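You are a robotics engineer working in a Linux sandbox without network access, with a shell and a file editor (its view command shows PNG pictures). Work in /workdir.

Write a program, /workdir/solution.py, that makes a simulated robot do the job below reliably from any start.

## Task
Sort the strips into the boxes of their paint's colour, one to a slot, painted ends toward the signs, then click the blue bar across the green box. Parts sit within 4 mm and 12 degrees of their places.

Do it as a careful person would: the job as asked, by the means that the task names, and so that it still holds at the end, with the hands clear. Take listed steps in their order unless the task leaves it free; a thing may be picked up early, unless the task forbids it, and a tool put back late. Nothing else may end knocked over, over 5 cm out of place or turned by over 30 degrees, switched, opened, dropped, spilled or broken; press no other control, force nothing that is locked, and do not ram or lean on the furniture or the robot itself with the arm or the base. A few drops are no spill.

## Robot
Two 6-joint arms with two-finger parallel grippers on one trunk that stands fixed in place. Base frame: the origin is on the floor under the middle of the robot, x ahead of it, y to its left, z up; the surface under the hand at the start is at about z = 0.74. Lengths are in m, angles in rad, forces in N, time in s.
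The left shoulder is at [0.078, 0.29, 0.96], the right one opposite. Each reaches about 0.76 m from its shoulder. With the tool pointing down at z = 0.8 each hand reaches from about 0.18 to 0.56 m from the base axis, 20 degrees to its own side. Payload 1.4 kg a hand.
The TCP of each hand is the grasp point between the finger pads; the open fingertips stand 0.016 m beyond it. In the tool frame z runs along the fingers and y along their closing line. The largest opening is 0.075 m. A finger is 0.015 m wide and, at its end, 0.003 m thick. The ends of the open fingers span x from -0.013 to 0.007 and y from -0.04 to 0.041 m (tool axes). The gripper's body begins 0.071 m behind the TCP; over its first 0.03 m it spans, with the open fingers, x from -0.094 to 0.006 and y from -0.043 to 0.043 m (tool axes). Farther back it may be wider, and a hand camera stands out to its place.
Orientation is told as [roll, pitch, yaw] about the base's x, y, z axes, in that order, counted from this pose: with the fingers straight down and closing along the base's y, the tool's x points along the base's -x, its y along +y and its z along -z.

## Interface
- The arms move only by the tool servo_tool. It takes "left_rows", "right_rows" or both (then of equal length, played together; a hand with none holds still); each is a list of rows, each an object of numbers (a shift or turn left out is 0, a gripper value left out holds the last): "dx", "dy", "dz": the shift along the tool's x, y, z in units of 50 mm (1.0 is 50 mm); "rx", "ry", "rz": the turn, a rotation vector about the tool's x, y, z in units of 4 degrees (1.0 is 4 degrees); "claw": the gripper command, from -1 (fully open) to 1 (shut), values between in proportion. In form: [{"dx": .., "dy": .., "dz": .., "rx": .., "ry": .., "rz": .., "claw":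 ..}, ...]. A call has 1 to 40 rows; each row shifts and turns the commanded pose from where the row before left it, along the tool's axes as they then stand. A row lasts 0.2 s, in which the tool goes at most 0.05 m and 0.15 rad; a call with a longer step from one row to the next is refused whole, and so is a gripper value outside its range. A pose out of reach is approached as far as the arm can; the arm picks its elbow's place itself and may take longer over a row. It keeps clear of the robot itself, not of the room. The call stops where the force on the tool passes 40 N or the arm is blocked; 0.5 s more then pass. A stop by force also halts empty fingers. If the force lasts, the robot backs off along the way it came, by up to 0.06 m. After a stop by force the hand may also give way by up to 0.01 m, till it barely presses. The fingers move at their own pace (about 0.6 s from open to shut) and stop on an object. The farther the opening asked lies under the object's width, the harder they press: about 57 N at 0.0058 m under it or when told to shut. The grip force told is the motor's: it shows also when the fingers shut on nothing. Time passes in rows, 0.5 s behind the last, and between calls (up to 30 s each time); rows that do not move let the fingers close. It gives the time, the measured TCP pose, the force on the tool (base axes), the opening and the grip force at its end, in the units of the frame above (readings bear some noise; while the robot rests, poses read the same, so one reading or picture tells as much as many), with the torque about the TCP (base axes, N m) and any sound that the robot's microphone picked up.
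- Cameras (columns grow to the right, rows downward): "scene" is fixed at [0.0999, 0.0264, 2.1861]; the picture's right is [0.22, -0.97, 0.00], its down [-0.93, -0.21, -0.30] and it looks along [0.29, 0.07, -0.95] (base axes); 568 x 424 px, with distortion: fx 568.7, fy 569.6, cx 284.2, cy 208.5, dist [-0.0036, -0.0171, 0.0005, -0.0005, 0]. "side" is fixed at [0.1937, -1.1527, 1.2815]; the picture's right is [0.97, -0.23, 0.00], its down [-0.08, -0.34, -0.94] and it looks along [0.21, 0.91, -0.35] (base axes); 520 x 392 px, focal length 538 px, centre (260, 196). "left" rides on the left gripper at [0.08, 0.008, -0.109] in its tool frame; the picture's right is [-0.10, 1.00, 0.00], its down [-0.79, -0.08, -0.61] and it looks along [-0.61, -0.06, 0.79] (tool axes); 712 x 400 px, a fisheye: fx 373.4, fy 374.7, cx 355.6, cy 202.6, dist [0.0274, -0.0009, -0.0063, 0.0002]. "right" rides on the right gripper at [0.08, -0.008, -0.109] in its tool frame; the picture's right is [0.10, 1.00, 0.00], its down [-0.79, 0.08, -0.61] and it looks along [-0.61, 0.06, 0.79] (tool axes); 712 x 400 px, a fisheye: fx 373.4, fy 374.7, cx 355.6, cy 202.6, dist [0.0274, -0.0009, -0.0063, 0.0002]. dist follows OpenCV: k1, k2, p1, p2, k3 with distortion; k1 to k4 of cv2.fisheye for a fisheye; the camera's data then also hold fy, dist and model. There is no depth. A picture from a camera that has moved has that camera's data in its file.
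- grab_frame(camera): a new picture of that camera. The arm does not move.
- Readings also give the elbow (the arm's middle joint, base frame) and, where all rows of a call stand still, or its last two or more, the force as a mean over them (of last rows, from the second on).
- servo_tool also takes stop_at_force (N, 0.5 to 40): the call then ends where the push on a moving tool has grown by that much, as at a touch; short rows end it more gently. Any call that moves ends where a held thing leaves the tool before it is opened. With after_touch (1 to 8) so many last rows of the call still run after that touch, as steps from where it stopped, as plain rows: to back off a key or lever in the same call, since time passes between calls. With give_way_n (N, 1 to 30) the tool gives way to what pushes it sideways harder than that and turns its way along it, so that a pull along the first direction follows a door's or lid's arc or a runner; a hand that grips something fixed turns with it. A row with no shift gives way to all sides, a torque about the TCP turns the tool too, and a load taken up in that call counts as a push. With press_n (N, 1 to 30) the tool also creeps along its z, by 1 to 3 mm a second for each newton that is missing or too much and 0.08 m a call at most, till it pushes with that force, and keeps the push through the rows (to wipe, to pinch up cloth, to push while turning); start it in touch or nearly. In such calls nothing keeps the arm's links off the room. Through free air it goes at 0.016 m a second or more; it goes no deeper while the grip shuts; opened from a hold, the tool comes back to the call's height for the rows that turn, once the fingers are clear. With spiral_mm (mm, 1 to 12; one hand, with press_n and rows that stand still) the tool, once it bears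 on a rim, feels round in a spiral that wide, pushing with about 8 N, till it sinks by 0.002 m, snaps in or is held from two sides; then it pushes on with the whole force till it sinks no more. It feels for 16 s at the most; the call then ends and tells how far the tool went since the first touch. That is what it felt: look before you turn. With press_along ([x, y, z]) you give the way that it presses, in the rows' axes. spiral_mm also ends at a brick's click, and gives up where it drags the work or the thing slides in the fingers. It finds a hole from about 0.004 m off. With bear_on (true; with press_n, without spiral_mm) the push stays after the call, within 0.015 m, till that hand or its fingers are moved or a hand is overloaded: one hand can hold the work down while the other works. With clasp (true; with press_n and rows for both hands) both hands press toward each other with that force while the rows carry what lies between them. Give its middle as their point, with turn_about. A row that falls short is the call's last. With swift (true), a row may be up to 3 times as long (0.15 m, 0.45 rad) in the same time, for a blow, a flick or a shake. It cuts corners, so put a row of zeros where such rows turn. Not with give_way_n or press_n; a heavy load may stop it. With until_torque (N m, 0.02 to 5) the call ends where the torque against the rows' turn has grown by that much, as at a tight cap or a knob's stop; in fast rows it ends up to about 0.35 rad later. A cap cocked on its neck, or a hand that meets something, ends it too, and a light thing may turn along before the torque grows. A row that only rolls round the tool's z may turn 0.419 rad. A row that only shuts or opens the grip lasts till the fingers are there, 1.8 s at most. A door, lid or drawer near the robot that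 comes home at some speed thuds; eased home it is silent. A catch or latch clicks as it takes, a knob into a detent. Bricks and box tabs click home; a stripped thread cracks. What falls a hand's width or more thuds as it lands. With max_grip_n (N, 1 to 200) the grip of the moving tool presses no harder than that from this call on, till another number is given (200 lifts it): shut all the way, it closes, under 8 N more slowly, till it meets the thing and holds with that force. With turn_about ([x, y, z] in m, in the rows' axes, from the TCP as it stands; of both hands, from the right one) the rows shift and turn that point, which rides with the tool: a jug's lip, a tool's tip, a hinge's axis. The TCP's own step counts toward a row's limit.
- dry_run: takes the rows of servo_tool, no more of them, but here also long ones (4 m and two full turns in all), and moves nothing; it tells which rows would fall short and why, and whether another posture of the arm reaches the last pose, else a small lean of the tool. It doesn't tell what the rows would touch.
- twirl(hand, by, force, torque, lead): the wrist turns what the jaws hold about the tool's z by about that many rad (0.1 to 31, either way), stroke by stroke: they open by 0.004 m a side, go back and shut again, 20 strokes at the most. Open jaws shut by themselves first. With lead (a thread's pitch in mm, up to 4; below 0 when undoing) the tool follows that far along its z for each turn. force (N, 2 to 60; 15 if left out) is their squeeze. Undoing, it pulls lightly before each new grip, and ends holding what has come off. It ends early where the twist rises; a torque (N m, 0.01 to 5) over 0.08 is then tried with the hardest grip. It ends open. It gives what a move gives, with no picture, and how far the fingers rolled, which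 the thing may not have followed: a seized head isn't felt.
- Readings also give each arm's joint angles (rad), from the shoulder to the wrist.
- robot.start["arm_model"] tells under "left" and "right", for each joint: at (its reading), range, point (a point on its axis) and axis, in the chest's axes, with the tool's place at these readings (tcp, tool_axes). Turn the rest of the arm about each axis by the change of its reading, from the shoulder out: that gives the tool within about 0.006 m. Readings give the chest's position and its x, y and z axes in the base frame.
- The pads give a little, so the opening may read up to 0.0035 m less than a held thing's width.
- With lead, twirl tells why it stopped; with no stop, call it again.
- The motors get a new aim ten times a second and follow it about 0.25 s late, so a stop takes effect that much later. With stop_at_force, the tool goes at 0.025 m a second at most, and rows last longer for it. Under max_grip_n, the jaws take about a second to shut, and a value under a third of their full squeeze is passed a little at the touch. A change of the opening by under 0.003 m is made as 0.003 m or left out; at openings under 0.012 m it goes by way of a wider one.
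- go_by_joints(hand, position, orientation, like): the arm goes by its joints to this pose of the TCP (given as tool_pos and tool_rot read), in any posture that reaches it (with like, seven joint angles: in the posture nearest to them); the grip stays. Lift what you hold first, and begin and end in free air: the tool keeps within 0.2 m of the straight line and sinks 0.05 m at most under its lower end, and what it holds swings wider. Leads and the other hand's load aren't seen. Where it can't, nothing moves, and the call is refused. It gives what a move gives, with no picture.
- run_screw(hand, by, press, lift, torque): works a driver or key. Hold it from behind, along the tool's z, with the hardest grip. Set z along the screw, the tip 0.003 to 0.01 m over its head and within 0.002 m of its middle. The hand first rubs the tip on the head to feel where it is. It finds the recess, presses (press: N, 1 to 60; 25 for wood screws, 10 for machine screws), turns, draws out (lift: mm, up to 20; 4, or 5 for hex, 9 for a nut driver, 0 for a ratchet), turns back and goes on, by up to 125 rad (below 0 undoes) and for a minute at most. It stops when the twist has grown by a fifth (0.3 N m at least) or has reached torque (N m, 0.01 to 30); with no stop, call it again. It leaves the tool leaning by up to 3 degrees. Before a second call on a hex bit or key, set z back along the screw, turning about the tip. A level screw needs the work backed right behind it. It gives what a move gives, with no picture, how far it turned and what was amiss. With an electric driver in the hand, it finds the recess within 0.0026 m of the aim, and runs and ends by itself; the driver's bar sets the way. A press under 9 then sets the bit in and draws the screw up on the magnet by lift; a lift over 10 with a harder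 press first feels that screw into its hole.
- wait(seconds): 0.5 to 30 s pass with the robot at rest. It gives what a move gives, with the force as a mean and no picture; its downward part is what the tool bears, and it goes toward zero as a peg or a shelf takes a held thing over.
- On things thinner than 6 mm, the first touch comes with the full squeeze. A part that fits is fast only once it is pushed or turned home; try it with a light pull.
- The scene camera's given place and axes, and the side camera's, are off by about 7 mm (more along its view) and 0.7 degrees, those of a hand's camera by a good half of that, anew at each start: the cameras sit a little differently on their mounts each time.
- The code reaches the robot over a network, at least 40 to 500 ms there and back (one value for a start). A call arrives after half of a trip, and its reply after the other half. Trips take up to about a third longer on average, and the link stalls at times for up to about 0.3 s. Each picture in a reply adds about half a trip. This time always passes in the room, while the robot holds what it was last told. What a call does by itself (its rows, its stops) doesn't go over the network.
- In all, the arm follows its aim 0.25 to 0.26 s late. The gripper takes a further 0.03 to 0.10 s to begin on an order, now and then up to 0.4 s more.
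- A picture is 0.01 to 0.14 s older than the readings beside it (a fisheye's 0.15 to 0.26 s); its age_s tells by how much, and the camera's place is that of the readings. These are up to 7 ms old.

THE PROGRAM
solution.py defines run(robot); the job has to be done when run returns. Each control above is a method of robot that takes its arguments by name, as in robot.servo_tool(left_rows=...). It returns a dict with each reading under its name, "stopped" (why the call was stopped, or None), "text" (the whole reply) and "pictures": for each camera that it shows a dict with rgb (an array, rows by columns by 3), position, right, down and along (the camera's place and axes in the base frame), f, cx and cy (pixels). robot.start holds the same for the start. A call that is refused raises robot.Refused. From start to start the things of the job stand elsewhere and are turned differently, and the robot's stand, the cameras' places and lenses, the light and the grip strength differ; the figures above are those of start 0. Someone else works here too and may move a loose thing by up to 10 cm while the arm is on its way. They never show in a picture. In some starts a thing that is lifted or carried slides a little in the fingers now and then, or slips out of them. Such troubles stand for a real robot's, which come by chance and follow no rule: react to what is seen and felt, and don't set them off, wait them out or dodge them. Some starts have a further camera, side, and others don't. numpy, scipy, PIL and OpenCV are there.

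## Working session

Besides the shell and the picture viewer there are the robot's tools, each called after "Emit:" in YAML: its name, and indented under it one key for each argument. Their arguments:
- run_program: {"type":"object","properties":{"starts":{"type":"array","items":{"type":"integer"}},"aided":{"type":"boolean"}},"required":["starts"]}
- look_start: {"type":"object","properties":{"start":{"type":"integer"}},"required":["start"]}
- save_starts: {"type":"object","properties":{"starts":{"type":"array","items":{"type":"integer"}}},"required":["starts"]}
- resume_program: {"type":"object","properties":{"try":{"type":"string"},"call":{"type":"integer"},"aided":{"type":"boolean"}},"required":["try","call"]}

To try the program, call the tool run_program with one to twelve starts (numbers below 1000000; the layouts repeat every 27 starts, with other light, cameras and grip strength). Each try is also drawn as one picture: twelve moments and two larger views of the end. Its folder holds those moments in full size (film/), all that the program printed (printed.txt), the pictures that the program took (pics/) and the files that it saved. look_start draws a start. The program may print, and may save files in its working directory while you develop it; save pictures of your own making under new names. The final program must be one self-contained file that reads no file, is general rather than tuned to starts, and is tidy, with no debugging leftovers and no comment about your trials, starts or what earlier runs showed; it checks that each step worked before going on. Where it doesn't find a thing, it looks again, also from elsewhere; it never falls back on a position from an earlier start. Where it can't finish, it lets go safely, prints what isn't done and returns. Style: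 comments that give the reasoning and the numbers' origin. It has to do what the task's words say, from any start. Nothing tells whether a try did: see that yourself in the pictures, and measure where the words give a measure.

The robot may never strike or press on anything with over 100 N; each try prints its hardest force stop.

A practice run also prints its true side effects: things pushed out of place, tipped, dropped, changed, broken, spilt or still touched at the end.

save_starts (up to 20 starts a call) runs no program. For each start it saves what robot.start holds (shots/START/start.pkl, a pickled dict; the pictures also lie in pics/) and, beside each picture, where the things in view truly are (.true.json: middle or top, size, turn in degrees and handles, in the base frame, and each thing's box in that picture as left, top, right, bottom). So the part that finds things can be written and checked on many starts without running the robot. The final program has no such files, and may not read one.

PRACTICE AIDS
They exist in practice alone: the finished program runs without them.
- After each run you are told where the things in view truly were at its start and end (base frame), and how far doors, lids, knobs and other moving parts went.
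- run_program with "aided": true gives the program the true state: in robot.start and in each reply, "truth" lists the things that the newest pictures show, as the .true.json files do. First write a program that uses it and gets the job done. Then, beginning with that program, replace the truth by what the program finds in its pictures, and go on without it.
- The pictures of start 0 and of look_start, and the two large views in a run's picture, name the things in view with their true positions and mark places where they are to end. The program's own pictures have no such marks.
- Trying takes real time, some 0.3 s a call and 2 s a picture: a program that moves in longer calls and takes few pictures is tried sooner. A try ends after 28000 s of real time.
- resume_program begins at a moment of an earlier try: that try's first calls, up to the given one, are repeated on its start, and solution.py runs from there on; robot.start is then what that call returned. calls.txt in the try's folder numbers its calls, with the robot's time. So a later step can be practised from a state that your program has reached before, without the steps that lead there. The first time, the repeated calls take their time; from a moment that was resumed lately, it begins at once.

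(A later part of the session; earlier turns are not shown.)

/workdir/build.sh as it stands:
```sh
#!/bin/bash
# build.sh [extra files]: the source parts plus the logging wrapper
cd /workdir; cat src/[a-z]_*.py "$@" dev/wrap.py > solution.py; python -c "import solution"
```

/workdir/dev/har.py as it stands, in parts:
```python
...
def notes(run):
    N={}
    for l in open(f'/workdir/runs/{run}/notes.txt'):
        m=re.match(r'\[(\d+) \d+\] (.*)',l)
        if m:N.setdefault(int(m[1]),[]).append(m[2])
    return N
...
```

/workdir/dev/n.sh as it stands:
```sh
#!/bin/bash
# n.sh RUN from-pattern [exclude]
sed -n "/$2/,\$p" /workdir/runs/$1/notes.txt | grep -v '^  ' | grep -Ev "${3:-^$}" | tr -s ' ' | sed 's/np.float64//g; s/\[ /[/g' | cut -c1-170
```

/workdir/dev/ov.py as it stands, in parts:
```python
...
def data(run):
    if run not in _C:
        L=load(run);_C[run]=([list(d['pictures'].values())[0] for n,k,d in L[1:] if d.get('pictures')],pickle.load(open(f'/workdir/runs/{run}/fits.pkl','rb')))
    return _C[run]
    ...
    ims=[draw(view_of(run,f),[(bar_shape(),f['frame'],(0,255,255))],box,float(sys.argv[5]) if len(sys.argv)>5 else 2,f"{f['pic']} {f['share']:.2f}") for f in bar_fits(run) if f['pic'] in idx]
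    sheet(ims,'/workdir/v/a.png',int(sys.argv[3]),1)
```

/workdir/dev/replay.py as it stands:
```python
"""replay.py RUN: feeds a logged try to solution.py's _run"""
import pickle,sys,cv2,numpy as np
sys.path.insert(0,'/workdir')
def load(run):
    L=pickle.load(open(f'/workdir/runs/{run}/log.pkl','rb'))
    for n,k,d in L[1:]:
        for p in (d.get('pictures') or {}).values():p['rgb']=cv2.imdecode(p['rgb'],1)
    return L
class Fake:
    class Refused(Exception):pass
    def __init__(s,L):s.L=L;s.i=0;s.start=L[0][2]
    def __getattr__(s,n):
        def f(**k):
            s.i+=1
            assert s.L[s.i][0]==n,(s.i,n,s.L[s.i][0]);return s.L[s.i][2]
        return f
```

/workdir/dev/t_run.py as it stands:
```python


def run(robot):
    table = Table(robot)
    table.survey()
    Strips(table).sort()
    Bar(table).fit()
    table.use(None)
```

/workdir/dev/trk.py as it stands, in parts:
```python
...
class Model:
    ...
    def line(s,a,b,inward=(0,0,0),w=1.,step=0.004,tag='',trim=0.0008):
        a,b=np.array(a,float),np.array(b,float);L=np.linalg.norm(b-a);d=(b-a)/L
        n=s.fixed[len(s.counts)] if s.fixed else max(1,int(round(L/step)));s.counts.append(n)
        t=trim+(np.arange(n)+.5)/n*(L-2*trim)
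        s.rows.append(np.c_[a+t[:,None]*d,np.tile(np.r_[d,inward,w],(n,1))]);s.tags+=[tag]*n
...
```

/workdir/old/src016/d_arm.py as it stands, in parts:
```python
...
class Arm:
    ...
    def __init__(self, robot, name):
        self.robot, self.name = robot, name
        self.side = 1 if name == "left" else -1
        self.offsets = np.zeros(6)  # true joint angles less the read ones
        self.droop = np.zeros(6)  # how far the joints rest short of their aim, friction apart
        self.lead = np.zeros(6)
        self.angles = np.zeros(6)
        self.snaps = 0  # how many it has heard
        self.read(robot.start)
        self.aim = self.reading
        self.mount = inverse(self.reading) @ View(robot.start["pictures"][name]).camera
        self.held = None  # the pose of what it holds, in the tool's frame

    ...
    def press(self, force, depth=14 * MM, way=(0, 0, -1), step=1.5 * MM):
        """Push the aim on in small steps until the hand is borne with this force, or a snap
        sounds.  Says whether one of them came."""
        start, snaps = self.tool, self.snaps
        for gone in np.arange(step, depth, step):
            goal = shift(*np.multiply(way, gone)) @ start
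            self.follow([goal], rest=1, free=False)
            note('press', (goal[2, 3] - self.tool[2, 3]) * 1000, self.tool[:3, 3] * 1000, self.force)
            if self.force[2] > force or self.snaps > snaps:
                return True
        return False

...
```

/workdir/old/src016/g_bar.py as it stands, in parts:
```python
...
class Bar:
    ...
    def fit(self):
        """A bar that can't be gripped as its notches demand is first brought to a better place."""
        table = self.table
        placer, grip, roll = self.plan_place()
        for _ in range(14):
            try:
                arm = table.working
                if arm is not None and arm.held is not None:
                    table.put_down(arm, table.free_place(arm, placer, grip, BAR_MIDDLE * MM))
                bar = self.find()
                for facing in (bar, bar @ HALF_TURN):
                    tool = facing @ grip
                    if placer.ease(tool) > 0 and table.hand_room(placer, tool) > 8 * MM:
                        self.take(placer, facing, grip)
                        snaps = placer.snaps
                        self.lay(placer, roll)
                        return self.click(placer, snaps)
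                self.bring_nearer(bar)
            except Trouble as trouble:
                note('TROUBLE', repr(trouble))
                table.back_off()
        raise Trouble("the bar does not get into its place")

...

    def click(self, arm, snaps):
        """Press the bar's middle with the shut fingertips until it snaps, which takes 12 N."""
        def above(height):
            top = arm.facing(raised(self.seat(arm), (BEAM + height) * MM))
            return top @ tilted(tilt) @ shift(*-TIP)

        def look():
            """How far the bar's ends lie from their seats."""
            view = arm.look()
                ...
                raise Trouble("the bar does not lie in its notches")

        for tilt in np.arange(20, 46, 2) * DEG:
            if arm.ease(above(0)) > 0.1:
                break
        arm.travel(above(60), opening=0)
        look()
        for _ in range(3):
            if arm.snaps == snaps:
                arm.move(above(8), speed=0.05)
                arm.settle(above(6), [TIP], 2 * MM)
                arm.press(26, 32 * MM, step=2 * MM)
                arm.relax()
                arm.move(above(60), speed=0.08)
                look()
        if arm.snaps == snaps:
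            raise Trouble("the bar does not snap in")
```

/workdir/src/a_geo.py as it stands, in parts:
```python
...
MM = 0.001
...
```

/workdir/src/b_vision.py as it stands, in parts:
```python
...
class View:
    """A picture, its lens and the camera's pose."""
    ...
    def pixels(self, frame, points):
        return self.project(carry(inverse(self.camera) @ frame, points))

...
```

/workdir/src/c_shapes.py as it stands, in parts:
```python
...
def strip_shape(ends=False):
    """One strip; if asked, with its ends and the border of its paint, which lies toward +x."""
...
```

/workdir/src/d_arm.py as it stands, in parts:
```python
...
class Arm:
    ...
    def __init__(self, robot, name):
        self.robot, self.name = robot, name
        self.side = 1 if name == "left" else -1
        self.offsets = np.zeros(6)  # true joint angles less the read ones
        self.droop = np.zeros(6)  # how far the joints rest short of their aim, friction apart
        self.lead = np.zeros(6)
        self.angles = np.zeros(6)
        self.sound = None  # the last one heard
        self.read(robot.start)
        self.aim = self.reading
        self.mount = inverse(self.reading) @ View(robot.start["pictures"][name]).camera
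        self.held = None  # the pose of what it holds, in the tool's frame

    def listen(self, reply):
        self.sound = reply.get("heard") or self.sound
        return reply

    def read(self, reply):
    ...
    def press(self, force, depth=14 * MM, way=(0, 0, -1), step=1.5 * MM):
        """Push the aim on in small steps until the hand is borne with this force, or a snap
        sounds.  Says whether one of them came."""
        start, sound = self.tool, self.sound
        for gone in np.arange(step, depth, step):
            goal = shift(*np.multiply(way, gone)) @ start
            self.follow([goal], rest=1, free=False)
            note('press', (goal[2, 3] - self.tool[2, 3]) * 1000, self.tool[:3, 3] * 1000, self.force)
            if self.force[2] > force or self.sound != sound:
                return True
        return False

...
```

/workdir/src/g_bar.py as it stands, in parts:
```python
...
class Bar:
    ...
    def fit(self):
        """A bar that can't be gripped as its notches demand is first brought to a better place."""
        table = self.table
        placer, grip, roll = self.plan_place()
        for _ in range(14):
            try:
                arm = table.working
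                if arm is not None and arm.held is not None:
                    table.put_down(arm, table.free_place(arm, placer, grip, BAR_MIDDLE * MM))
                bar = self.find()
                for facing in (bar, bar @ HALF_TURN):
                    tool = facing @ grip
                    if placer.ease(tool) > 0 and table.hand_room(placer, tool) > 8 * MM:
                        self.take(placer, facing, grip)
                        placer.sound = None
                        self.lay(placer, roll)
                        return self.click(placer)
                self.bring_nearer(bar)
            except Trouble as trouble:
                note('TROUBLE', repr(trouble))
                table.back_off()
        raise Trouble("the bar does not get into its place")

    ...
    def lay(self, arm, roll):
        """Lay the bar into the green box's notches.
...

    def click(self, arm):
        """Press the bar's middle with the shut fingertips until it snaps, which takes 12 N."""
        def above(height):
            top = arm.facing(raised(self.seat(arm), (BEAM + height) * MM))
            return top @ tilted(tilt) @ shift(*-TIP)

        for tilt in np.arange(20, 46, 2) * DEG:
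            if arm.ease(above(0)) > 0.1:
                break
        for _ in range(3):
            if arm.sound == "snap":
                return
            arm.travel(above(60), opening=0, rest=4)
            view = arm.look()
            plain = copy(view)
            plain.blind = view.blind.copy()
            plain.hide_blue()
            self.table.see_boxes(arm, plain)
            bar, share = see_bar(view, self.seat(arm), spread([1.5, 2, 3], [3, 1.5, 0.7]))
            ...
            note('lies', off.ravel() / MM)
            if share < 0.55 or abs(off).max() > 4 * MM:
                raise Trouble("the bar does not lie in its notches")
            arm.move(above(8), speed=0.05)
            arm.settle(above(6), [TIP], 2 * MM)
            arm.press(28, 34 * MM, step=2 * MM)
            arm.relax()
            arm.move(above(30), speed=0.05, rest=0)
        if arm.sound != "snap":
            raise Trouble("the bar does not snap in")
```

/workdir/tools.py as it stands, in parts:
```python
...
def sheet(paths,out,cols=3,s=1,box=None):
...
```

```bash
cd /workdir; python - <<'E'
p='src/g_bar.py';s=open(p).read()
s=s.replace('''                        placer.sound = None
                        self.lay(placer, roll)
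                        return self.click(placer)
''','''                        snaps = placer.snaps
                        self.lay(placer, roll)
                        return self.click(placer, snaps)
''').replace("def click(self, arm):","def click(self, arm, snaps):").replace('if arm.sound == "snap":','if arm.snaps > snaps:').replace('if arm.sound != "snap":','if arm.snaps == snaps:')
open(p,'w').write(s)
p='src/d_arm.py';s=open(p).read()
s=s.replace('''        self.sound = None  # the last one heard
''','''        self.snaps = 0  # how many it has heard
''').replace('''        self.sound = reply.get("heard") or self.sound
''','''        self.snaps += "snap" in str(reply.get("heard"))
''').replace("start, sound = self.tool, self.sound","start, snaps = self.tool, self.snaps").replace("self.sound != sound","self.snaps > snaps")
open(p,'w').write(s)
E
./build.sh dev/t_run.py
```

```text
(no output)
```

Emit:
run_program:
  starts: [200,205,212,216]

```text
start 200: the program ran to its end; ended at 216 s after 126 calls; force stops 0; side effects: none; picture: runs/022_start200/film.png
truly, at the start (base frame, m): yellow-tipped strip middle [0.378, 0.384, 0.766], turned -75.0 degrees; green-tipped strip middle [0.384, 0.362, 0.766], turned -75.0 degrees; green-tipped strip middle [0.389, 0.341, 0.766], turned 105.0 degrees; yellow-tipped strip middle [0.395, 0.32, 0.766], turned -75.0 degrees; green-tipped strip middle [0.401, 0.299, 0.766], turned -75.0 degrees; yellow-tipped strip middle [0.407, 0.277, 0.766], turned 105.0 degrees; yellow-tipped strip middle [0.412, 0.256, 0.766], turned -75.0 degrees; green-tipped strip middle [0.418, 0.235, 0.766], turned -75.0 degrees; green-tipped strip middle [0.448, -0.254, 0.766], turned -98.0 degrees; red-tipped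 strip middle [0.445, -0.276, 0.766], turned 82.0 degrees; green-tipped strip middle [0.442, -0.298, 0.766], turned -98.0 degrees; green-tipped strip middle [0.439, -0.32, 0.766], turned -98.0 degrees; red-tipped strip middle [0.436, -0.341, 0.766], turned -98.0 degrees; red-tipped strip middle [0.433, -0.363, 0.766], turned -98.0 degrees; green-tipped strip middle [0.43, -0.385, 0.766], turned 82.0 degrees; red-tipped strip middle [0.427, -0.407, 0.766], turned -98.0 degrees
truly, at the end (base frame, m): yellow-tipped strip middle [0.509, 0.186, 0.766], turned -90.0 degrees; green-tipped strip middle [0.384, 0.362, 0.766], turned -75.0 degrees; green-tipped strip middle [0.389, 0.341, 0.766], turned 105.0 degrees; yellow-tipped strip middle [0.511, 0.164, 0.766], turned -90.0 degrees; green-tipped strip middle [0.401, 0.299, 0.766], turned -75.0 degrees; yellow-tipped strip middle [0.251, 0.29, 0.746], turned -180.0 degrees; yellow-tipped strip middle [0.51, 0.142, 0.766], turned -90.0 degrees; green-tipped strip middle [0.418, 0.235, 0.766], turned -75.0 degrees; green-tipped strip middle [0.448, -0.254, 0.766], turned -98.0 degrees; red-tipped strip middle [0.445, -0.276, 0.766], turned 82.0 degrees; green-tipped strip middle [0.442, -0.298, 0.766], turned -98.0 degrees; green-tipped strip middle [0.439, -0.32, 0.766], turned -98.0 degrees; red-tipped strip middle [0.436, -0.341, 0.766], turned -98.0 degrees; red-tipped strip middle [0.433, -0.363, 0.766], turned -98.0 degrees; green-tipped strip middle [0.43, -0.385, 0.766], turned 82.0 degrees; red-tipped strip middle [0.427, -0.407, 0.766], turned -98.0 degrees
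ine 763, in travel
    self.move(goal, before=between(self.tool, start, 0.03, 0.1) + way + way[-1:], **options)
    ~~~~~~~~~^^^^^^^^^^^^^^^^^^^^^^^^^^^^^^^^^^^^^^^^^^^^^^^^^^^^^^^^^^^^^^^^^^^^^^^^^^^^^^^
  File "solution.py", line 742, in move
    self.follow(path[1:-1], **options)
    ~~~~~~~~~~~^^^^^^^^^^^^^^^^^^^^^^^
  File "solution.py", line 732, in follow
    self.play(aims + aims[-1:] * rest, opening)
    ~~~~~~~~~^^^^^^^^^^^^^^^^^^^^^^^^^^^^^^^^^^
  File "solution.py", line 722, in play
    raise Trouble(f"the {self.name} arm was stopped")
<run_path>.Trouble: the left arm was stopped

start 205: the program ran to its end; ended at 732 s after 474 calls; force stops 0; side effects: none; picture: runs/022_start205/film.png
truly, at the start (base frame, m): yellow-tipped strip middle [0.424, 0.42, 0.766], turned -91.0 degrees; green-tipped strip middle [0.424, 0.398, 0.766], turned -91.0 degrees; green-tipped strip middle [0.424, 0.376, 0.766], turned 89.0 degrees; yellow-tipped strip middle [0.423, 0.354, 0.766], turned -91.0 degrees; green-tipped strip middle [0.423, 0.332, 0.766], turned -91.0 degrees; yellow-tipped strip middle [0.422, 0.31, 0.766], turned 89.0 degrees; yellow-tipped strip middle [0.422, 0.288, 0.766], turned -91.0 degrees; green-tipped strip middle [0.422, 0.266, 0.766], turned -91.0 degrees; green-tipped strip middle [0.54, -0.307, 0.766], turned -99.0 degrees; red-tipped strip middle [0.537, -0.329, 0.766], turned 81.0 degrees; green-tipped strip middle [0.533, -0.351, 0.766], turned -99.0 degrees; green-tipped strip middle [0.53, -0.373, 0.766], turned -99.0 degrees; red-tipped strip middle [0.526, -0.394, 0.766], turned -99.0 degrees; red-tipped strip middle [0.523, -0.416, 0.766], turned -99.0 degrees; green-tipped strip middle [0.519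, -0.438, 0.766], turned 81.0 degrees; red-tipped strip middle [0.516, -0.459, 0.766], turned -99.0 degrees
truly, at the end (base frame, m): yellow-tipped strip middle [0.511, 0.186, 0.766], turned -90.0 degrees; green-tipped strip middle [0.509, 0.067, 0.766], turned -90.0 degrees; green-tipped strip middle [0.509, 0.001, 0.766], turned -90.0 degrees; yellow-tipped strip middle [0.512, 0.164, 0.766], turned -90.0 degrees; green-tipped strip middle [0.509, 0.045, 0.766], turned -90.0 degrees; yellow-tipped strip middle [0.511, 0.12, 0.766], turned -90.0 degrees; yellow-tipped strip middle [0.51, 0.141, 0.766], turned -90.0 degrees; green-tipped strip middle [0.51, 0.023, 0.766], turned -90.0 degrees; green-tipped strip middle [0.509, -0.087, 0.766], turned -90.0 degrees; red-tipped strip middle [0.537, -0.329, 0.766], turned 81.0 degrees; green-tipped strip middle [0.511, -0.065, 0.766], turned -90.0 degrees; green-tipped strip middle [0.287, 0.061, 0.746], turned -1.0 degrees; red-tipped strip middle [0.526, -0.394, 0.766], turned -99.0 degrees; red-tipped strip middle [0.523, -0.416, 0.766], turned -99.0 degrees; green-tipped strip middle [0.519, -0.437, 0.766], turned 81.0 degrees; red-tipped strip middle [0.516, -0.459, 0.766], turned -99.0 degrees
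", line 1106, in sort_one
    self.regrasp(arm, placer, strip_grip(tilts[placer]))
    ~~~~~~~~~~~~^^^^^^^^^^^^^^^^^^^^^^^^^^^^^^^^^^^^^^^^
  File "solution.py", line 1177, in regrasp
    strip, _ = table.reach_for(taker, first, raised(grip, 4 * MM), see, 30 * MM, 18 * MM)
               ~~~~~~~~~~~~~~~^^^^^^^^^^^^^^^^^^^^^^^^^^^^^^^^^^^^^^^^^^^^^^^^^^^^^^^^^^^
  File "solution.py", line 1015, in reach_for
    thing = see(view, thing)
  File "solution.py", line 1174, in see
    raise Moved("the strip does not stand where it was put")
<run_path>.Moved: the strip does not stand where it was put

start 212: the program ran to its end; ended at 1010 s after 711 calls; force stops 0; side effects: none; picture: runs/022_start212/film.png
truly, at the start (base frame, m): yellow-tipped strip middle [0.545, 0.395, 0.766], turned -70.0 degrees; green-tipped strip middle [0.552, 0.374, 0.766], turned -70.0 degrees; green-tipped strip middle [0.56, 0.353, 0.766], turned 110.0 degrees; yellow-tipped strip middle [0.567, 0.333, 0.766], turned -70.0 degrees; green-tipped strip middle [0.575, 0.312, 0.766], turned -70.0 degrees; yellow-tipped strip middle [0.582, 0.291, 0.766], turned 110.0 degrees; yellow-tipped strip middle [0.59, 0.271, 0.766], turned -70.0 degrees; green-tipped strip middle [0.597, 0.25, 0.766], turned -70.0 degrees; green-tipped strip middle [0.595, -0.341, 0.766], turned -113.0 degrees; red-tipped strip middle [0.586, -0.361, 0.766], turned 67.0 degrees; green-tipped strip middle [0.577, -0.382, 0.766], turned -113.0 degrees; green-tipped strip middle [0.569, -0.402, 0.766], turned -113.0 degrees; red-tipped strip middle [0.56, -0.422, 0.766], turned -113.0 degrees; red-tipped strip middle [0.551, -0.442, 0.766], turned -113.0 degrees; green-tipped strip middle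 [0.542, -0.462, 0.766], turned 67.0 degrees; red-tipped strip middle [0.534, -0.483, 0.766], turned -113.0 degrees
truly, at the end (base frame, m): yellow-tipped strip middle [0.611, 0.136, 0.766], turned -90.0 degrees; green-tipped strip middle [0.609, 0.016, 0.766], turned -90.0 degrees; green-tipped strip middle [0.611, -0.049, 0.766], turned -90.0 degrees; yellow-tipped strip middle [0.61, 0.114, 0.766], turned -90.0 degrees; green-tipped strip middle [0.609, -0.005, 0.766], turned -90.0 degrees; yellow-tipped strip middle [0.609, 0.07, 0.766], turned -90.0 degrees; yellow-tipped strip middle [0.61, 0.092, 0.766], turned -90.0 degrees; green-tipped strip middle [0.61, -0.027, 0.766], turned -90.0 degrees; green-tipped strip middle [0.609, -0.137, 0.766], turned -90.0 degrees; red-tipped strip middle [0.609, -0.19, 0.766], turned -90.0 degrees; green-tipped strip middle [0.61, -0.115, 0.766], turned -90.0 degrees; green-tipped strip middle [0.609, -0.093, 0.766], turned -90.0 degrees; red-tipped strip middle [0.61, -0.256, 0.766], turned -90.0 degrees; red-tipped strip middle [0.611, -0.234, 0.766], turned -90.0 degrees; green-tipped strip middle [0.609, -0.071, 0.766], turned -90.0 degrees; red-tipped strip middle [0.611, -0.212, 0.766], turned -90.0 degrees

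start 216: the program ran to its end; ended at 996 s after 686 calls; force stops 0; side effects: none; picture: runs/022_start216/film.png
truly, at the start (base frame, m): yellow-tipped strip middle [0.5, 0.486, 0.766], turned -108.0 degrees; green-tipped strip middle [0.493, 0.465, 0.766], turned -108.0 degrees; green-tipped strip middle [0.486, 0.444, 0.766], turned 72.0 degrees; yellow-tipped strip middle [0.48, 0.423, 0.766], turned -108.0 degrees; green-tipped strip middle [0.473, 0.402, 0.766], turned -108.0 degrees; yellow-tipped strip middle [0.466, 0.381, 0.766], turned 72.0 degrees; yellow-tipped strip middle [0.459, 0.36, 0.766], turned -108.0 degrees; green-tipped strip middle [0.453, 0.339, 0.766], turned -108.0 degrees; green-tipped strip middle [0.389, -0.206, 0.766], turned -96.0 degrees; red-tipped strip middle [0.386, -0.227, 0.766], turned 84.0 degrees; green-tipped strip middle [0.384, -0.249, 0.766], turned -96.0 degrees; green-tipped strip middle [0.382, -0.271, 0.766], turned -96.0 degrees; red-tipped strip middle [0.38, -0.293, 0.766], turned -96.0 degrees; red-tipped strip middle [0.378, -0.315, 0.766], turned -96.0 degrees; green-tipped strip middle [0.376, -0.337, 0.766], turned 84.0 degrees; red-tipped strip middle [0.374, -0.359, 0.766], turned -96.0 degrees
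truly, at the end (base frame, m): yellow-tipped strip middle [0.51, 0.236, 0.766], turned -90.0 degrees; green-tipped strip middle [0.509, 0.117, 0.766], turned -90.0 degrees; green-tipped strip middle [0.51, 0.051, 0.766], turned -90.0 degrees; yellow-tipped strip middle [0.509, 0.214, 0.766], turned -90.0 degrees; green-tipped strip middle [0.51, 0.095, 0.766], turned -90.0 degrees; yellow-tipped strip middle [0.511, 0.17, 0.766], turned -90.0 degrees; yellow-tipped strip middle [0.51, 0.192, 0.766], turned -90.0 degrees; green-tipped strip middle [0.51, 0.073, 0.766], turned -90.0 degrees; green-tipped strip middle [0.511, -0.037, 0.766], turned -90.0 degrees; red-tipped strip middle [0.511, -0.09, 0.766], turned -90.0 degrees; green-tipped strip middle [0.51, -0.015, 0.766], turned -90.0 degrees; green-tipped strip middle [0.511, 0.007, 0.766], turned -90.0 degrees; red-tipped strip middle [0.511, -0.156, 0.766], turned -90.0 degrees; red-tipped strip middle [0.51, -0.134, 0.766], turned -90.0 degrees; green-tipped strip middle [0.509, 0.029, 0.766], turned -90.0 degrees; red-tipped strip middle [0.509, -0.112, 0.766], turned -90.0 degrees
```

```bash
cd /workdir; cat > dev/s.sh <<'E'
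#!/bin/bash
# summary of a batch
for d in /workdir/runs/$1_*; do echo "== $(basename $d) strips $(grep -c '=====' $d/notes.txt) seated $(grep -c 'seated' $d/notes.txt) min $(grep seated $d/notes.txt | awk '{print $4}' | sort -n | head -1) end $(tail -1 $d/notes.txt | cut -c1-60)"; grep -E 'TROUBLE|STOP|SOUND|Error|Trouble:|Moved:|Dropped:' $d/notes.txt | tr -s ' ' | cut -c1-130 | head -${2:-12}; done
E
chmod +x dev/s.sh; dev/s.sh 022
```

```text
== 022_start200 strips 4 seated 3 min 1.0 end 
[40 216] STOP None ["left hand out of reach, approached as far as the arm can: row 19 (row 19: the arm would meet the robot's body
[40 216] TROUBLE Trouble('the left arm was stopped')
<run_path>.Trouble: the left arm was stopped
== 022_start205 strips 11 seated 10 min 1.0 end 
[101 546] TROUBLE Trouble('the strip has moved in the fingers')
[113 615] TROUBLE Trouble('the strip has moved in the fingers')
[130 698] TROUBLE Trouble('the strip has moved in the fingers')
[134 731] TROUBLE Moved('the strip does not stand where it was put')
<run_path>.Moved: the strip does not stand where it was put
== 022_start212 strips 16 seated 16 min 0.94 end [191 1002] press -17.96 [615.97 -50.42 802.04] [-9.7 -4.1 24
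[57 265] TROUBLE Trouble('the strip has moved in the fingers')
[167 812] TROUBLE Trouble('the strip has moved in the fingers')
[191 1002] SOUND heard snap
== 022_start216 strips 16 seated 16 min 0.96 end [181 989] press -11.98 [505.64  58.31 801.6 ] [-4.3  2.5 24.
[28 124] TROUBLE Trouble('the strip has moved in the fingers')
[58 294] TROUBLE Trouble('the strip has moved in the fingers')
[69 364] TROUBLE Trouble('the strip has moved in the fingers')
[181 989] SOUND heard snap
```

```bash
cd /workdir; grep -h STOP runs/022_start200/notes.txt | cut -c1-600; grep 'free place' runs/022_start200/notes.txt; for r in 205 212 216; do echo == $r; grep -B3 'moved in the' runs/022_start$r/notes.txt | grep -E 'held|end' | tr -s ' '; done; dev/n.sh 022_start205 '^.9[5-9] 5' '\] (boxes|press|TEXT|rack|steer|at)' | head -70
```

```text
[40 216] STOP None ["left hand out of reach, approached as far as the arm can: row 19 (row 19: the arm would meet the robot's body; short by 0.003 m and 0.087 rad)"]
[40 192] free place [254.5  284.83] -90.0 0.08
== 205
[101 546] held 1.0 [-0.22 2.72] -2.7 0.33
[113 615] held 0.65 [ 0.16 17.65] 4.1 0.7
[130 698] held 0.62 [-0.08 -1.52] 2.9 0.37
== 212
[57 265] held 0.95 [ 0. -3.75] -4.2 0.34
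[167 812] held 0.85 [0.08 5.33] 4.0 0.5
== 216
[27 116] end 0.1 0.97
[28 124] held 1.0 [-1.03 -0.79] -3.8 0.26
[57 286] end -0.1 0.9
[58 294] held 0.9 [-0.53 -4.49] -3.8 0.29
[68 355] end 0.1 0.8
[69 364] held 0.95 [-0.03 -4.88] -3.7 0.38
[97 526] end 0.1 1.03
[98 535] held 0.84 [0.17 0.79] -0.0 0.77
[99 539] held 0.89 [0.04 0.08] -0.1 1.16
[100 543] seat [1.27 0.58 3.3 1.26 0.94 3.96] [-3.2 -3.1 -0.4]
[101 546] held 1.0 [-0.22 2.72] -2.7 0.33
[101 546] TROUBLE Trouble('the strip has moved in the fingers')
[101 549] free place [283.64 49.3 ] 90.0 0.98
[101 560] stands [-4.44 2.63 0.15 12.64 14.95 -2.19] [0.4 0.4 4.8]
[102 570] standing 1.0 [4.35 -0.19 -0.38 0. -37.09 -4.78]
[103 572] standing 1.0 [4.43 -0.22 0.12 -0.01 -35.23 -4.16]
[104 575] touched 0.79 [2.74 0.12 2.67 -0.08 -48.07 -2.3 ]
[104 575] touched 0.93 [-4.42 0.1 2.74 -0.14 -19.63 0.62]
[104 575] touched 0.86 [-9.53 0.16 1.96 -0.11 -46.35 -1.87]
[104 575] end 0.5 1.21
[105 585] held 0.74 [0.39 -12.72] -0.2 0.31
[106 596] held 0.78 [-0.12 0.27] -0.3 0.31
[107 598] held 0.85 [-0.01 -0.2 ] -0.2 0.26
[108 600] held 0.81 [0.07 -0.19] -0.2 0.4
[109 603] held 0.81 [0.02 2.19] -0.2 0.32
[110 605] held 0.77 [0.06 0.76] -0.2 0.32
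[111 607] held 0.81 [-0.01 -0.04] -0.3 0.29
[112 612] seat [-3.87 -0.46 6.18 -3.9 -1.02 3.72] [-7.3 -0.3 10.9]
[113 615] held 0.65 [0.16 17.65] 4.1 0.7
[113 615] TROUBLE Trouble('the strip has moved in the fingers')
[113 618] free place [284.95 47.04] 90.0 0.96
[113 632] stands [3.77 -7.03 2.72 -25.14 -8.96 -7.9 ] [0.9 0.8 0.4]
[114 641] standing 0.91 [13.23 -0.21 0.05 -0. -24.27 4.95]
[115 643] standing 1.0 [12.7 0.31 -0.05 0. -26.32 4.07]
[116 645] standing 1.0 [12.19 -0.91 -0.01 0.01 -32.36 4.37]
[117 647] standing 1.0 [11.4 -0.48 0.73 -0.02 -26.05 4.17]
[118 649] standing 1.0 [12.34 -0.31 -0.2 0.02 -31.27 2.38]
[119 652] touched 1.0 [7.99 -0.79 2.76 -0.09 -4.03 5.23]
[119 652] touched 0.76 [-5.73 -0.77 1.89 -0.1 -9.96 4.99]
[119 652] touched 0.76 [-5.81 -0.79 1.98 -0.13 -9.35 5.04]
[119 652] end 0.5 1.12
[120 662] held 0.73 [-0.17 -2.83] -0.0 1.06
[121 674] held 0.65 [0.36 24.68] 0.2 0.28
[122 676] held 0.58 [0.09 3.06] 0.3 0.24
[123 678] held 0.61 [-0.23 -3.59] 0.2 0.32
[124 680] held 0.66 [-0.03 -0.13] 0.3 0.3
[125 682] held 0.66 [0.48 6.61] 0.2 0.35
[126 685] seat [-1.25 -0.62 14.74 -1.26 0.13 14.8 ] [-7.9 -2. 21.7]
[127 688] held 0.69 [-0.48 -3.24] 0.3 0.3
[128 692] held 0.69 [0.19 2.55] 0.3 0.31
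[129 696] seat [-1.26 -0.55 14.27 -1.26 -0.42 14.84] [-7.9 -3.7 17.3]
[130 698] held 0.62 [-0.08 -1.52] 2.9 0.37
[130 698] TROUBLE Trouble('the strip has moved in the fingers')
[130 702] free place [283.47 49.22] 90.0 0.98
[130 716] stands [-0.25 3.91 0.87 15.55 7.04 -2.95] [-0.6 -0.7 5.1]
[131 725] standing 0.75 [-14.47 -0.23 -0.07 0. -27.93 -29.85]
[132 727] standing 0.73 [-13.91 0.3 -1. 0.89 41.3 -19.52]
[133 729] standing 0.78 [-35.09 1.19 0.18 -0.31 -54.33 -31.17]
[134 731] standing 0.64 [-38.69 0.03 -0.3 -0.55 -62.01 -26.98]
[134 731] TROUBLE Moved('the strip does not stand where it was put')
[134 731] Traceback (most recent call last):
<run_path>.Moved: the strip does not stand where it was put
```

```bash
cd /workdir; cat > dev/se.py <<'E'
"""se.py RUN:pic,pic ... : near end of the strip, enlarged, with the fitted end marked"""
from har import *
from ov import data
sys.path.append('/workdir');from tools import sheet
ims=[];n1=len(strip_shape().rows);n2=len(strip_shape(True).rows)
for arg in sys.argv[1:]:
    run,idx=arg.split(':');P,F=data(run)
    for i in map(int,idx.split(',')):
        pic=list(P[i-1]['pictures'].values())[0]
        f=[f for f in F if f['rows'] in(n1,n2) and f['pic']==i] or [[f for f in F if f['rows'] in(n1,n2) and f['pic']<i][-1]]
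        f=max(f,key=lambda f:f['share']);v=View(pic,f['camera'])
        c=v.pixels(f['frame'],np.array([-86,0,6])*MM);x0,y0=int(c[0])-40,max(0,int(c[1])-40)
        im=(255*(pic['rgb'][y0:y0+90,x0:x0+80,::-1]/255.)**.75).astype(np.uint8);im=cv2.resize(im,None,fx=4,fy=4,interpolation=cv2.INTER_CUBIC)
        for x,z,col in((-86,6,(255,0,255)),(-86,-6,(255,255,0)),(-82,6,(0,0,255))):
            p=(v.pixels(f['frame'],np.array([[x,-6,z],[x,-3,z]])*MM)-[x0,y0]+.5)*4;cv2.line(im,*map(tuple,p.astype(int).tolist()),col,1)
        cv2.putText(im,f'{run[-3:]}:{i}',(4,20),0,.6,(255,0,255),2);ims.append(im)
sheet(ims,'/workdir/v/a.png',5,1)
E
cd dev; python se.py 022_start216:28,58,69 022_start212:57,167 022_start205:99,101,103,104,105
```

```text
Traceback (most recent call last):
  File "/workdir/dev/se.py", line 9, in <module>
    pic=list(P[i-1]['pictures'].values())[0]
             ~~~~~~^^^^^^^^^^^^
KeyError: 'pictures'
```

View /workdir/v/a.png

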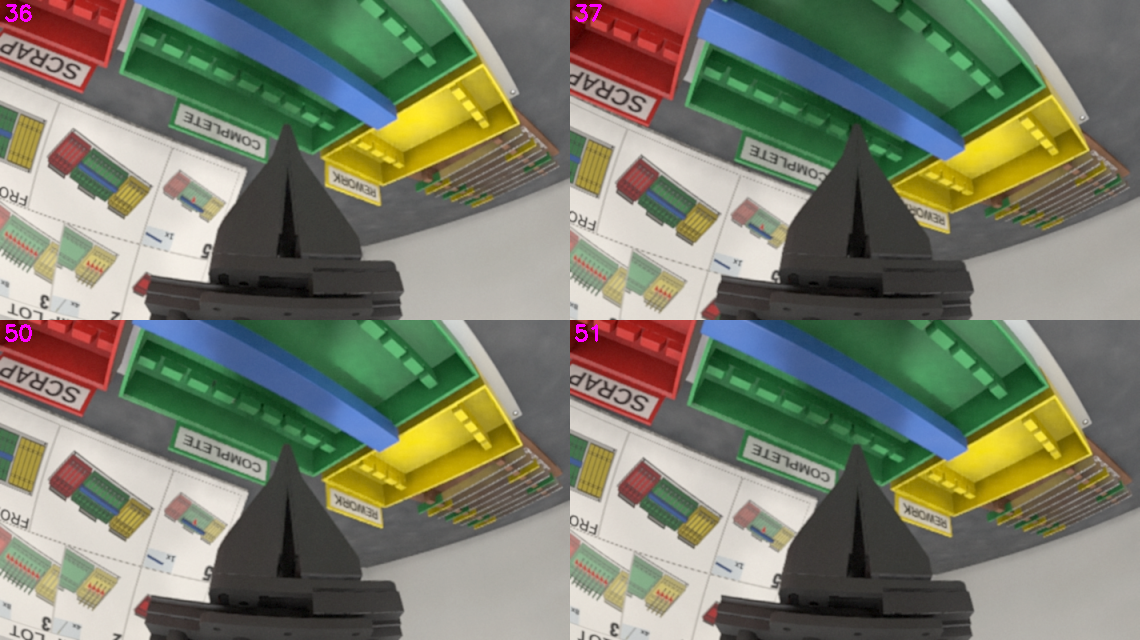

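```bash
cd /workdir/dev; grep -n -A6 'def data' ov.py | cut -c1-200; sed -i "s/pic=list(P\[i-1\]\['pictures'\].values())\[0\]/pic=P[i-1]/" se.py; python se.py 022_start216:28,58,69 022_start212:57,167 022_start205:99,101,103,104,105 && echo ok
```

```text
6:def data(run):
7-    if run not in _C:
8-        L=load(run);_C[run]=([list(d['pictures'].values())[0] for n,k,d in L[1:] if d.get('pictures')],pickle.load(open(f'/workdir/runs/{run}/fits.pkl','rb')))
9-    return _C[run]
10-def view_of(run,f):
11-    v=View(data(run)[0][f['pic']-1],f['camera']);v.blind=np.unpackbits(f['blind'])[:v.blind.size].reshape(v.blind.shape)>0;v.screens=f['screens'];return v
12-def draw(v,items,box=None,s=2,label='',img=None):
ok
```

View /workdir/v/a.png

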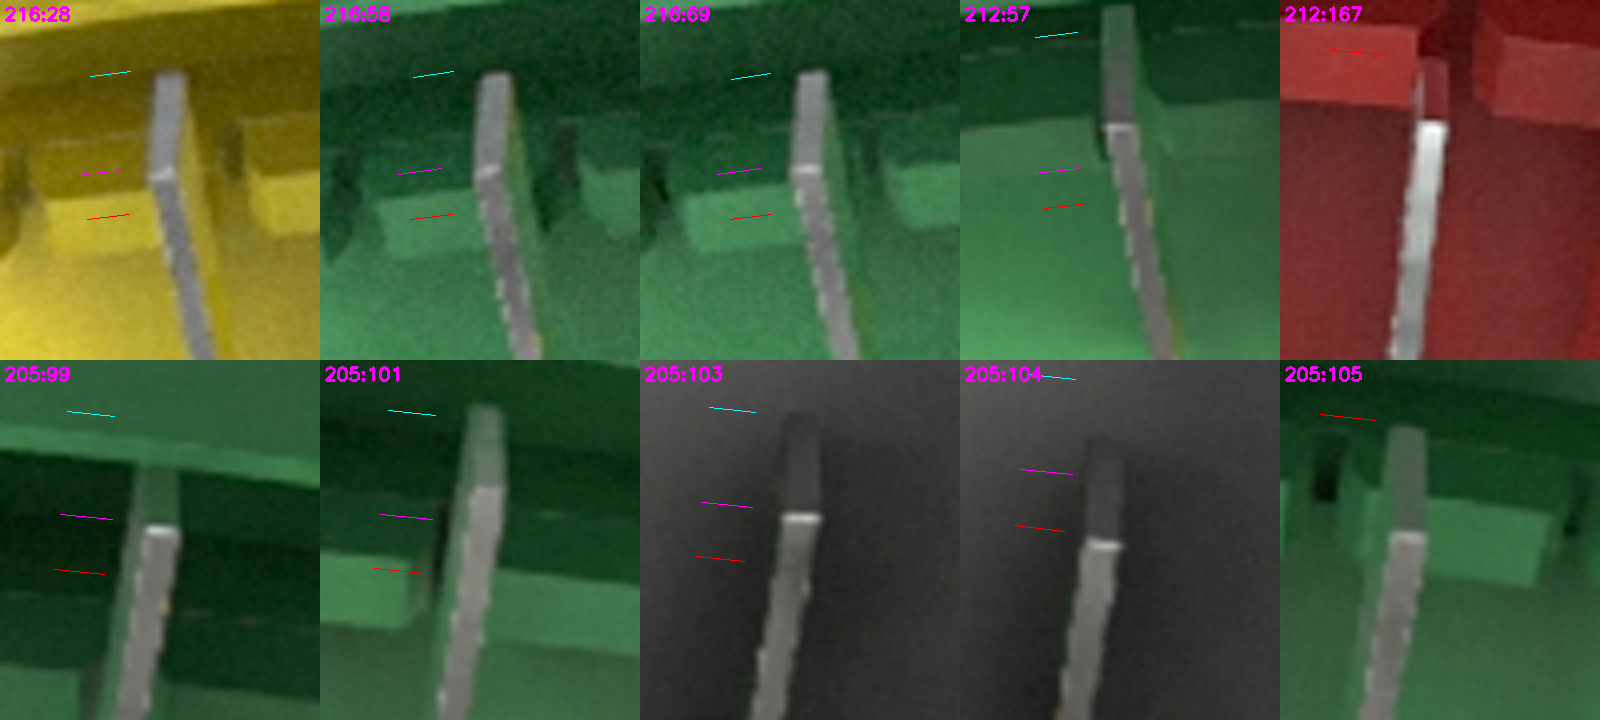

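```bash
cd /workdir; for r in 205 212 216; do echo == $r; awk '/stands/{f=1;n=0} f&&/standing/{s=$0} f&&/press/&&s!=""{n++;p=p" "$NF} f&&/touched/{t=t" | "$4" "$5$6" "$7" "$8" "$9" "$10} f&&/ end /{print s; print "     press",p; print "    ",t,"  ",$0; f=0;s="";p="";t=""}' <(sed 's/\[ */[/g' runs/022_start$r/notes.txt | tr -s ' '); done | cut -c1-200
```

```text
== 205
[40 216] standing 1.0 [0.31 -0.36 -1.21 0. -13.04 1.04]
     press  1.6] 0.1] 1.4] 6.7]
      | 0.98 [-1.590.51 0.1 0.01 -1.67 0.84] | 0.98 [-1.20.46 -0.26 0.02 -4.11 1.1 | 0.98 [-1.290.47 -0.18 0.04 -3.5 1.03]    [41 221] end -0.1 0.96
[72 403] standing 1.0 [-0.72 -0.19 -0.9 0.05 -14.95 8.49]
     press  0.7] 12.8]
      | 1.0 [-2.35-0.1 -0.08 0.1 -4.88 4.96] | 1.0 [-1.99-0.14 -0.4 0.16 -7.01 5.3 | 1.0 [-2.06-0.13 -0.33 0.23 -6.57 5.24]    [73 406] end -0.1 0.93
[103 572] standing 1.0 [4.43 -0.22 0.12 -0.01 -35.23 -4.16]
     press  1.3] 5.8]
      | 0.79 [2.740.12 2.67 -0.08 -48.07 -2.3 | 0.93 [-4.420.1 2.74 -0.14 -19.63 0.62] | 0.86 [-9.530.16 1.96 -0.11 -46.35 -1.87]    [104 575] end 0.5 1.21
[118 649] standing 1.0 [12.34 -0.31 -0.2 0.02 -31.27 2.38]
     press  1.5] 4.2]
      | 1.0 [7.99-0.79 2.76 -0.09 -4.03 5.23] | 0.76 [-5.73-0.77 1.89 -0.1 -9.96 4.99] | 0.76 [-5.81-0.79 1.98 -0.13 -9.35 5.04]    [119 652] end 0.5 1.12
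== 212
[43 206] standing 1.0 [-2.67 1.2 -0.51 0.04 -26.03 4.86]
     press  1.7] 0.3] 1.2] 7.1]
      | 1.0 [-3.941.2 -0.29 0.06 -17.3 5.19] | 1.0 [-3.541.17 -0.55 0.1 -19.18 5.36] | 1.0 [-3.621.18 -0.49 0.13 -18.85 5.34]    [44 210] end -0.1 0.94
[59 291] standing 1.0 [4.57 0.55 -0.9 0.06 -27.68 0.11]
     press  1.2] 2.4] 7.6]
      | 0.98 [0.41-0.35 0.93 0.21 -13.33 -6.57] | 0.98 [1.17-0.4 0.56 0.26 -15.25 -6.27] | 0.98 [1.07-0.4 0.61 0.32 -14.99 -6.32]    [60 295] end -0.2 1.15
[90 433] standing 1.0 [12.79 1.47 -1.49 -0.02 -31.13 2.31]
     press  3.2] ]
      | 0.98 [7.331.93 0.36 -0.09 -10.29 3.7 | 0.98 [8.171.96 -0.15 -0.1 -13.67 3.47] | 0.98 [8.031.96 -0.06 -0.12 -13.11 3.5    [91 435] end -0.0 0.69
[124 607] standing 1.0 [-2.38 1.57 -2.2 -0.05 -24.45 16.43]
     press  5.3]
      | 1.0 [-5.341.46 -0.1 -0.14 -13.87 16.14] | 1.0 [-4.881.47 -0.37 -0.13 -16.07 16.14] | 1.0 [-4.961.47 -0.32 -0.13 -15.76 16.14]    [125 609] end -0.0 1.03
[157 768] standing 1.0 [-3.37 -0.95 -2.51 0.01 -4.44 -3.48]
     press  0.5] 0.9] 3.8] 10.2]
      | 0.98 [-4.96-0.34 -1.66 0.01 4.64 -2.49] | 0.76 [-19.37-0.29 -1.85 0.01 10.77 -2.12] | 0.76 [-19.44-0.3 -1.94 0. 8.85 -2.04]    [158 773] end 0.5 1.58
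[171 843] standing 1.0 [16.75 -1.07 -2.76 -0.06 -22.48 -5.71]
     press  1.1] 0.4] 5.7]
      | 1.0 [14.1-1.2 -0.89 -0.05 -6.09 -4.29] | 1.0 [14.65-1.17 -1.36 -0.08 -9.27 -4.44] | 1.0 [14.54-1.18 -1.27 -0.1 -8.65 -4.39]    [172 847] end -0.1 1.12
== 216
[30 148] standing 1.0 [3.97 -1.53 -1.01 0.07 -25.86 -0.45]
     press  4.8]
      | 1.0 [0.83-0.79 1.8 0.16 -7.63 -3.61] | 1.0 [1.55-0.88 1.25 0.19 -11.59 -2.93] | 1.0 [1.41-0.86 1.37 0.23 -10.75 -3.11]    [31 150] end -0.1 0.93
[50 251] standing 1.0 [-2.72 0.99 -1.23 0.04 -22.07 -2.37]
     press  1.2] 4.6]
      | 1.0 [-5.031.41 0.56 0.19 -3.22 -9.68] | 1.0 [-4.371.31 0.03 0.21 -6.86 -9.05] | 1.0 [-4.51.32 0.14 0.26 -6.14 -9.17]    [51 253] end -0.0 0.9
[60 320] standing 1.0 [2.63 -0.26 0.21 0.1 -20.82 -2.29]
     press  1.5] ] 9.7]
      | 1.0 [0.58-0.7 1.01 0.21 -7.94 -4.67] | 1.0 [1.12-0.77 0.62 0.25 -11.28 -4.05] | 1.0 [0.98-0.75 0.72 0.31 -10.48 -4.21]    [61 324] end -0.0 0.5
[73 390] standing 1.0 [1.99 -0.31 0.75 0.26 -18.91 -11.12]
     press  1.4] 1.2] ]
      | 1.0 [-0.-0.22 1.43 0.39 -9.78 -12.02] | 1.0 [0.35-0.27 1.14 0.45 -11.48 -11.76] | 1.0 [0.27-0.26 1.19 0.51 -11.22 -11.79]    [74 394] end -0.1 0.66
[91 493] standing 1.0 [-1.05 0.65 -1.65 0.06 -23.22 -4.73]
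     press  1.1] 1.4] ] 14.9]
      | 1.0 [-4.271. 0.49 0.19 -5.29 -7.47] | 1.0 [-3.630.88 -0.06 0.22 -8.66 -6.73] | 1.0 [-3.750.9 0.04 0.28 -8.03 -6.87]    [92 498] end -0.1 0.9
[126 681] standing 1.0 [-3.41 -1.17 -0.18 0.01 0. -1.2 ]
     press  0.6] ] 0.8] 3.4] 7.7]
      | 0.9 [-4.23-2.1 0.06 0.02 15.28 1.24] | 1.0 [-3.71-2.06 -0.42 0.02 12.37 0.98] | 1.0 [-3.81-2.07 -0.33 0.03 12.97 1.03]    [127 686] end -0.0 0.25
[161 851] standing 1.0 [-1.43 -2.04 -0.67 -0. -25.08 0.12]
     press  1.1] 1.4] 3.6] 7.3]
      | 1.0 [-3.56-2.04 0.14 -0.03 -10.38 1.05] | 1.0 [-3.-1.99 -0.31 -0.03 -13.87 0.68] | 1.0 [-3.13-2. -0.2 -0.05 -13.01 0.78]    [162 856] end -0.1 0.74
```

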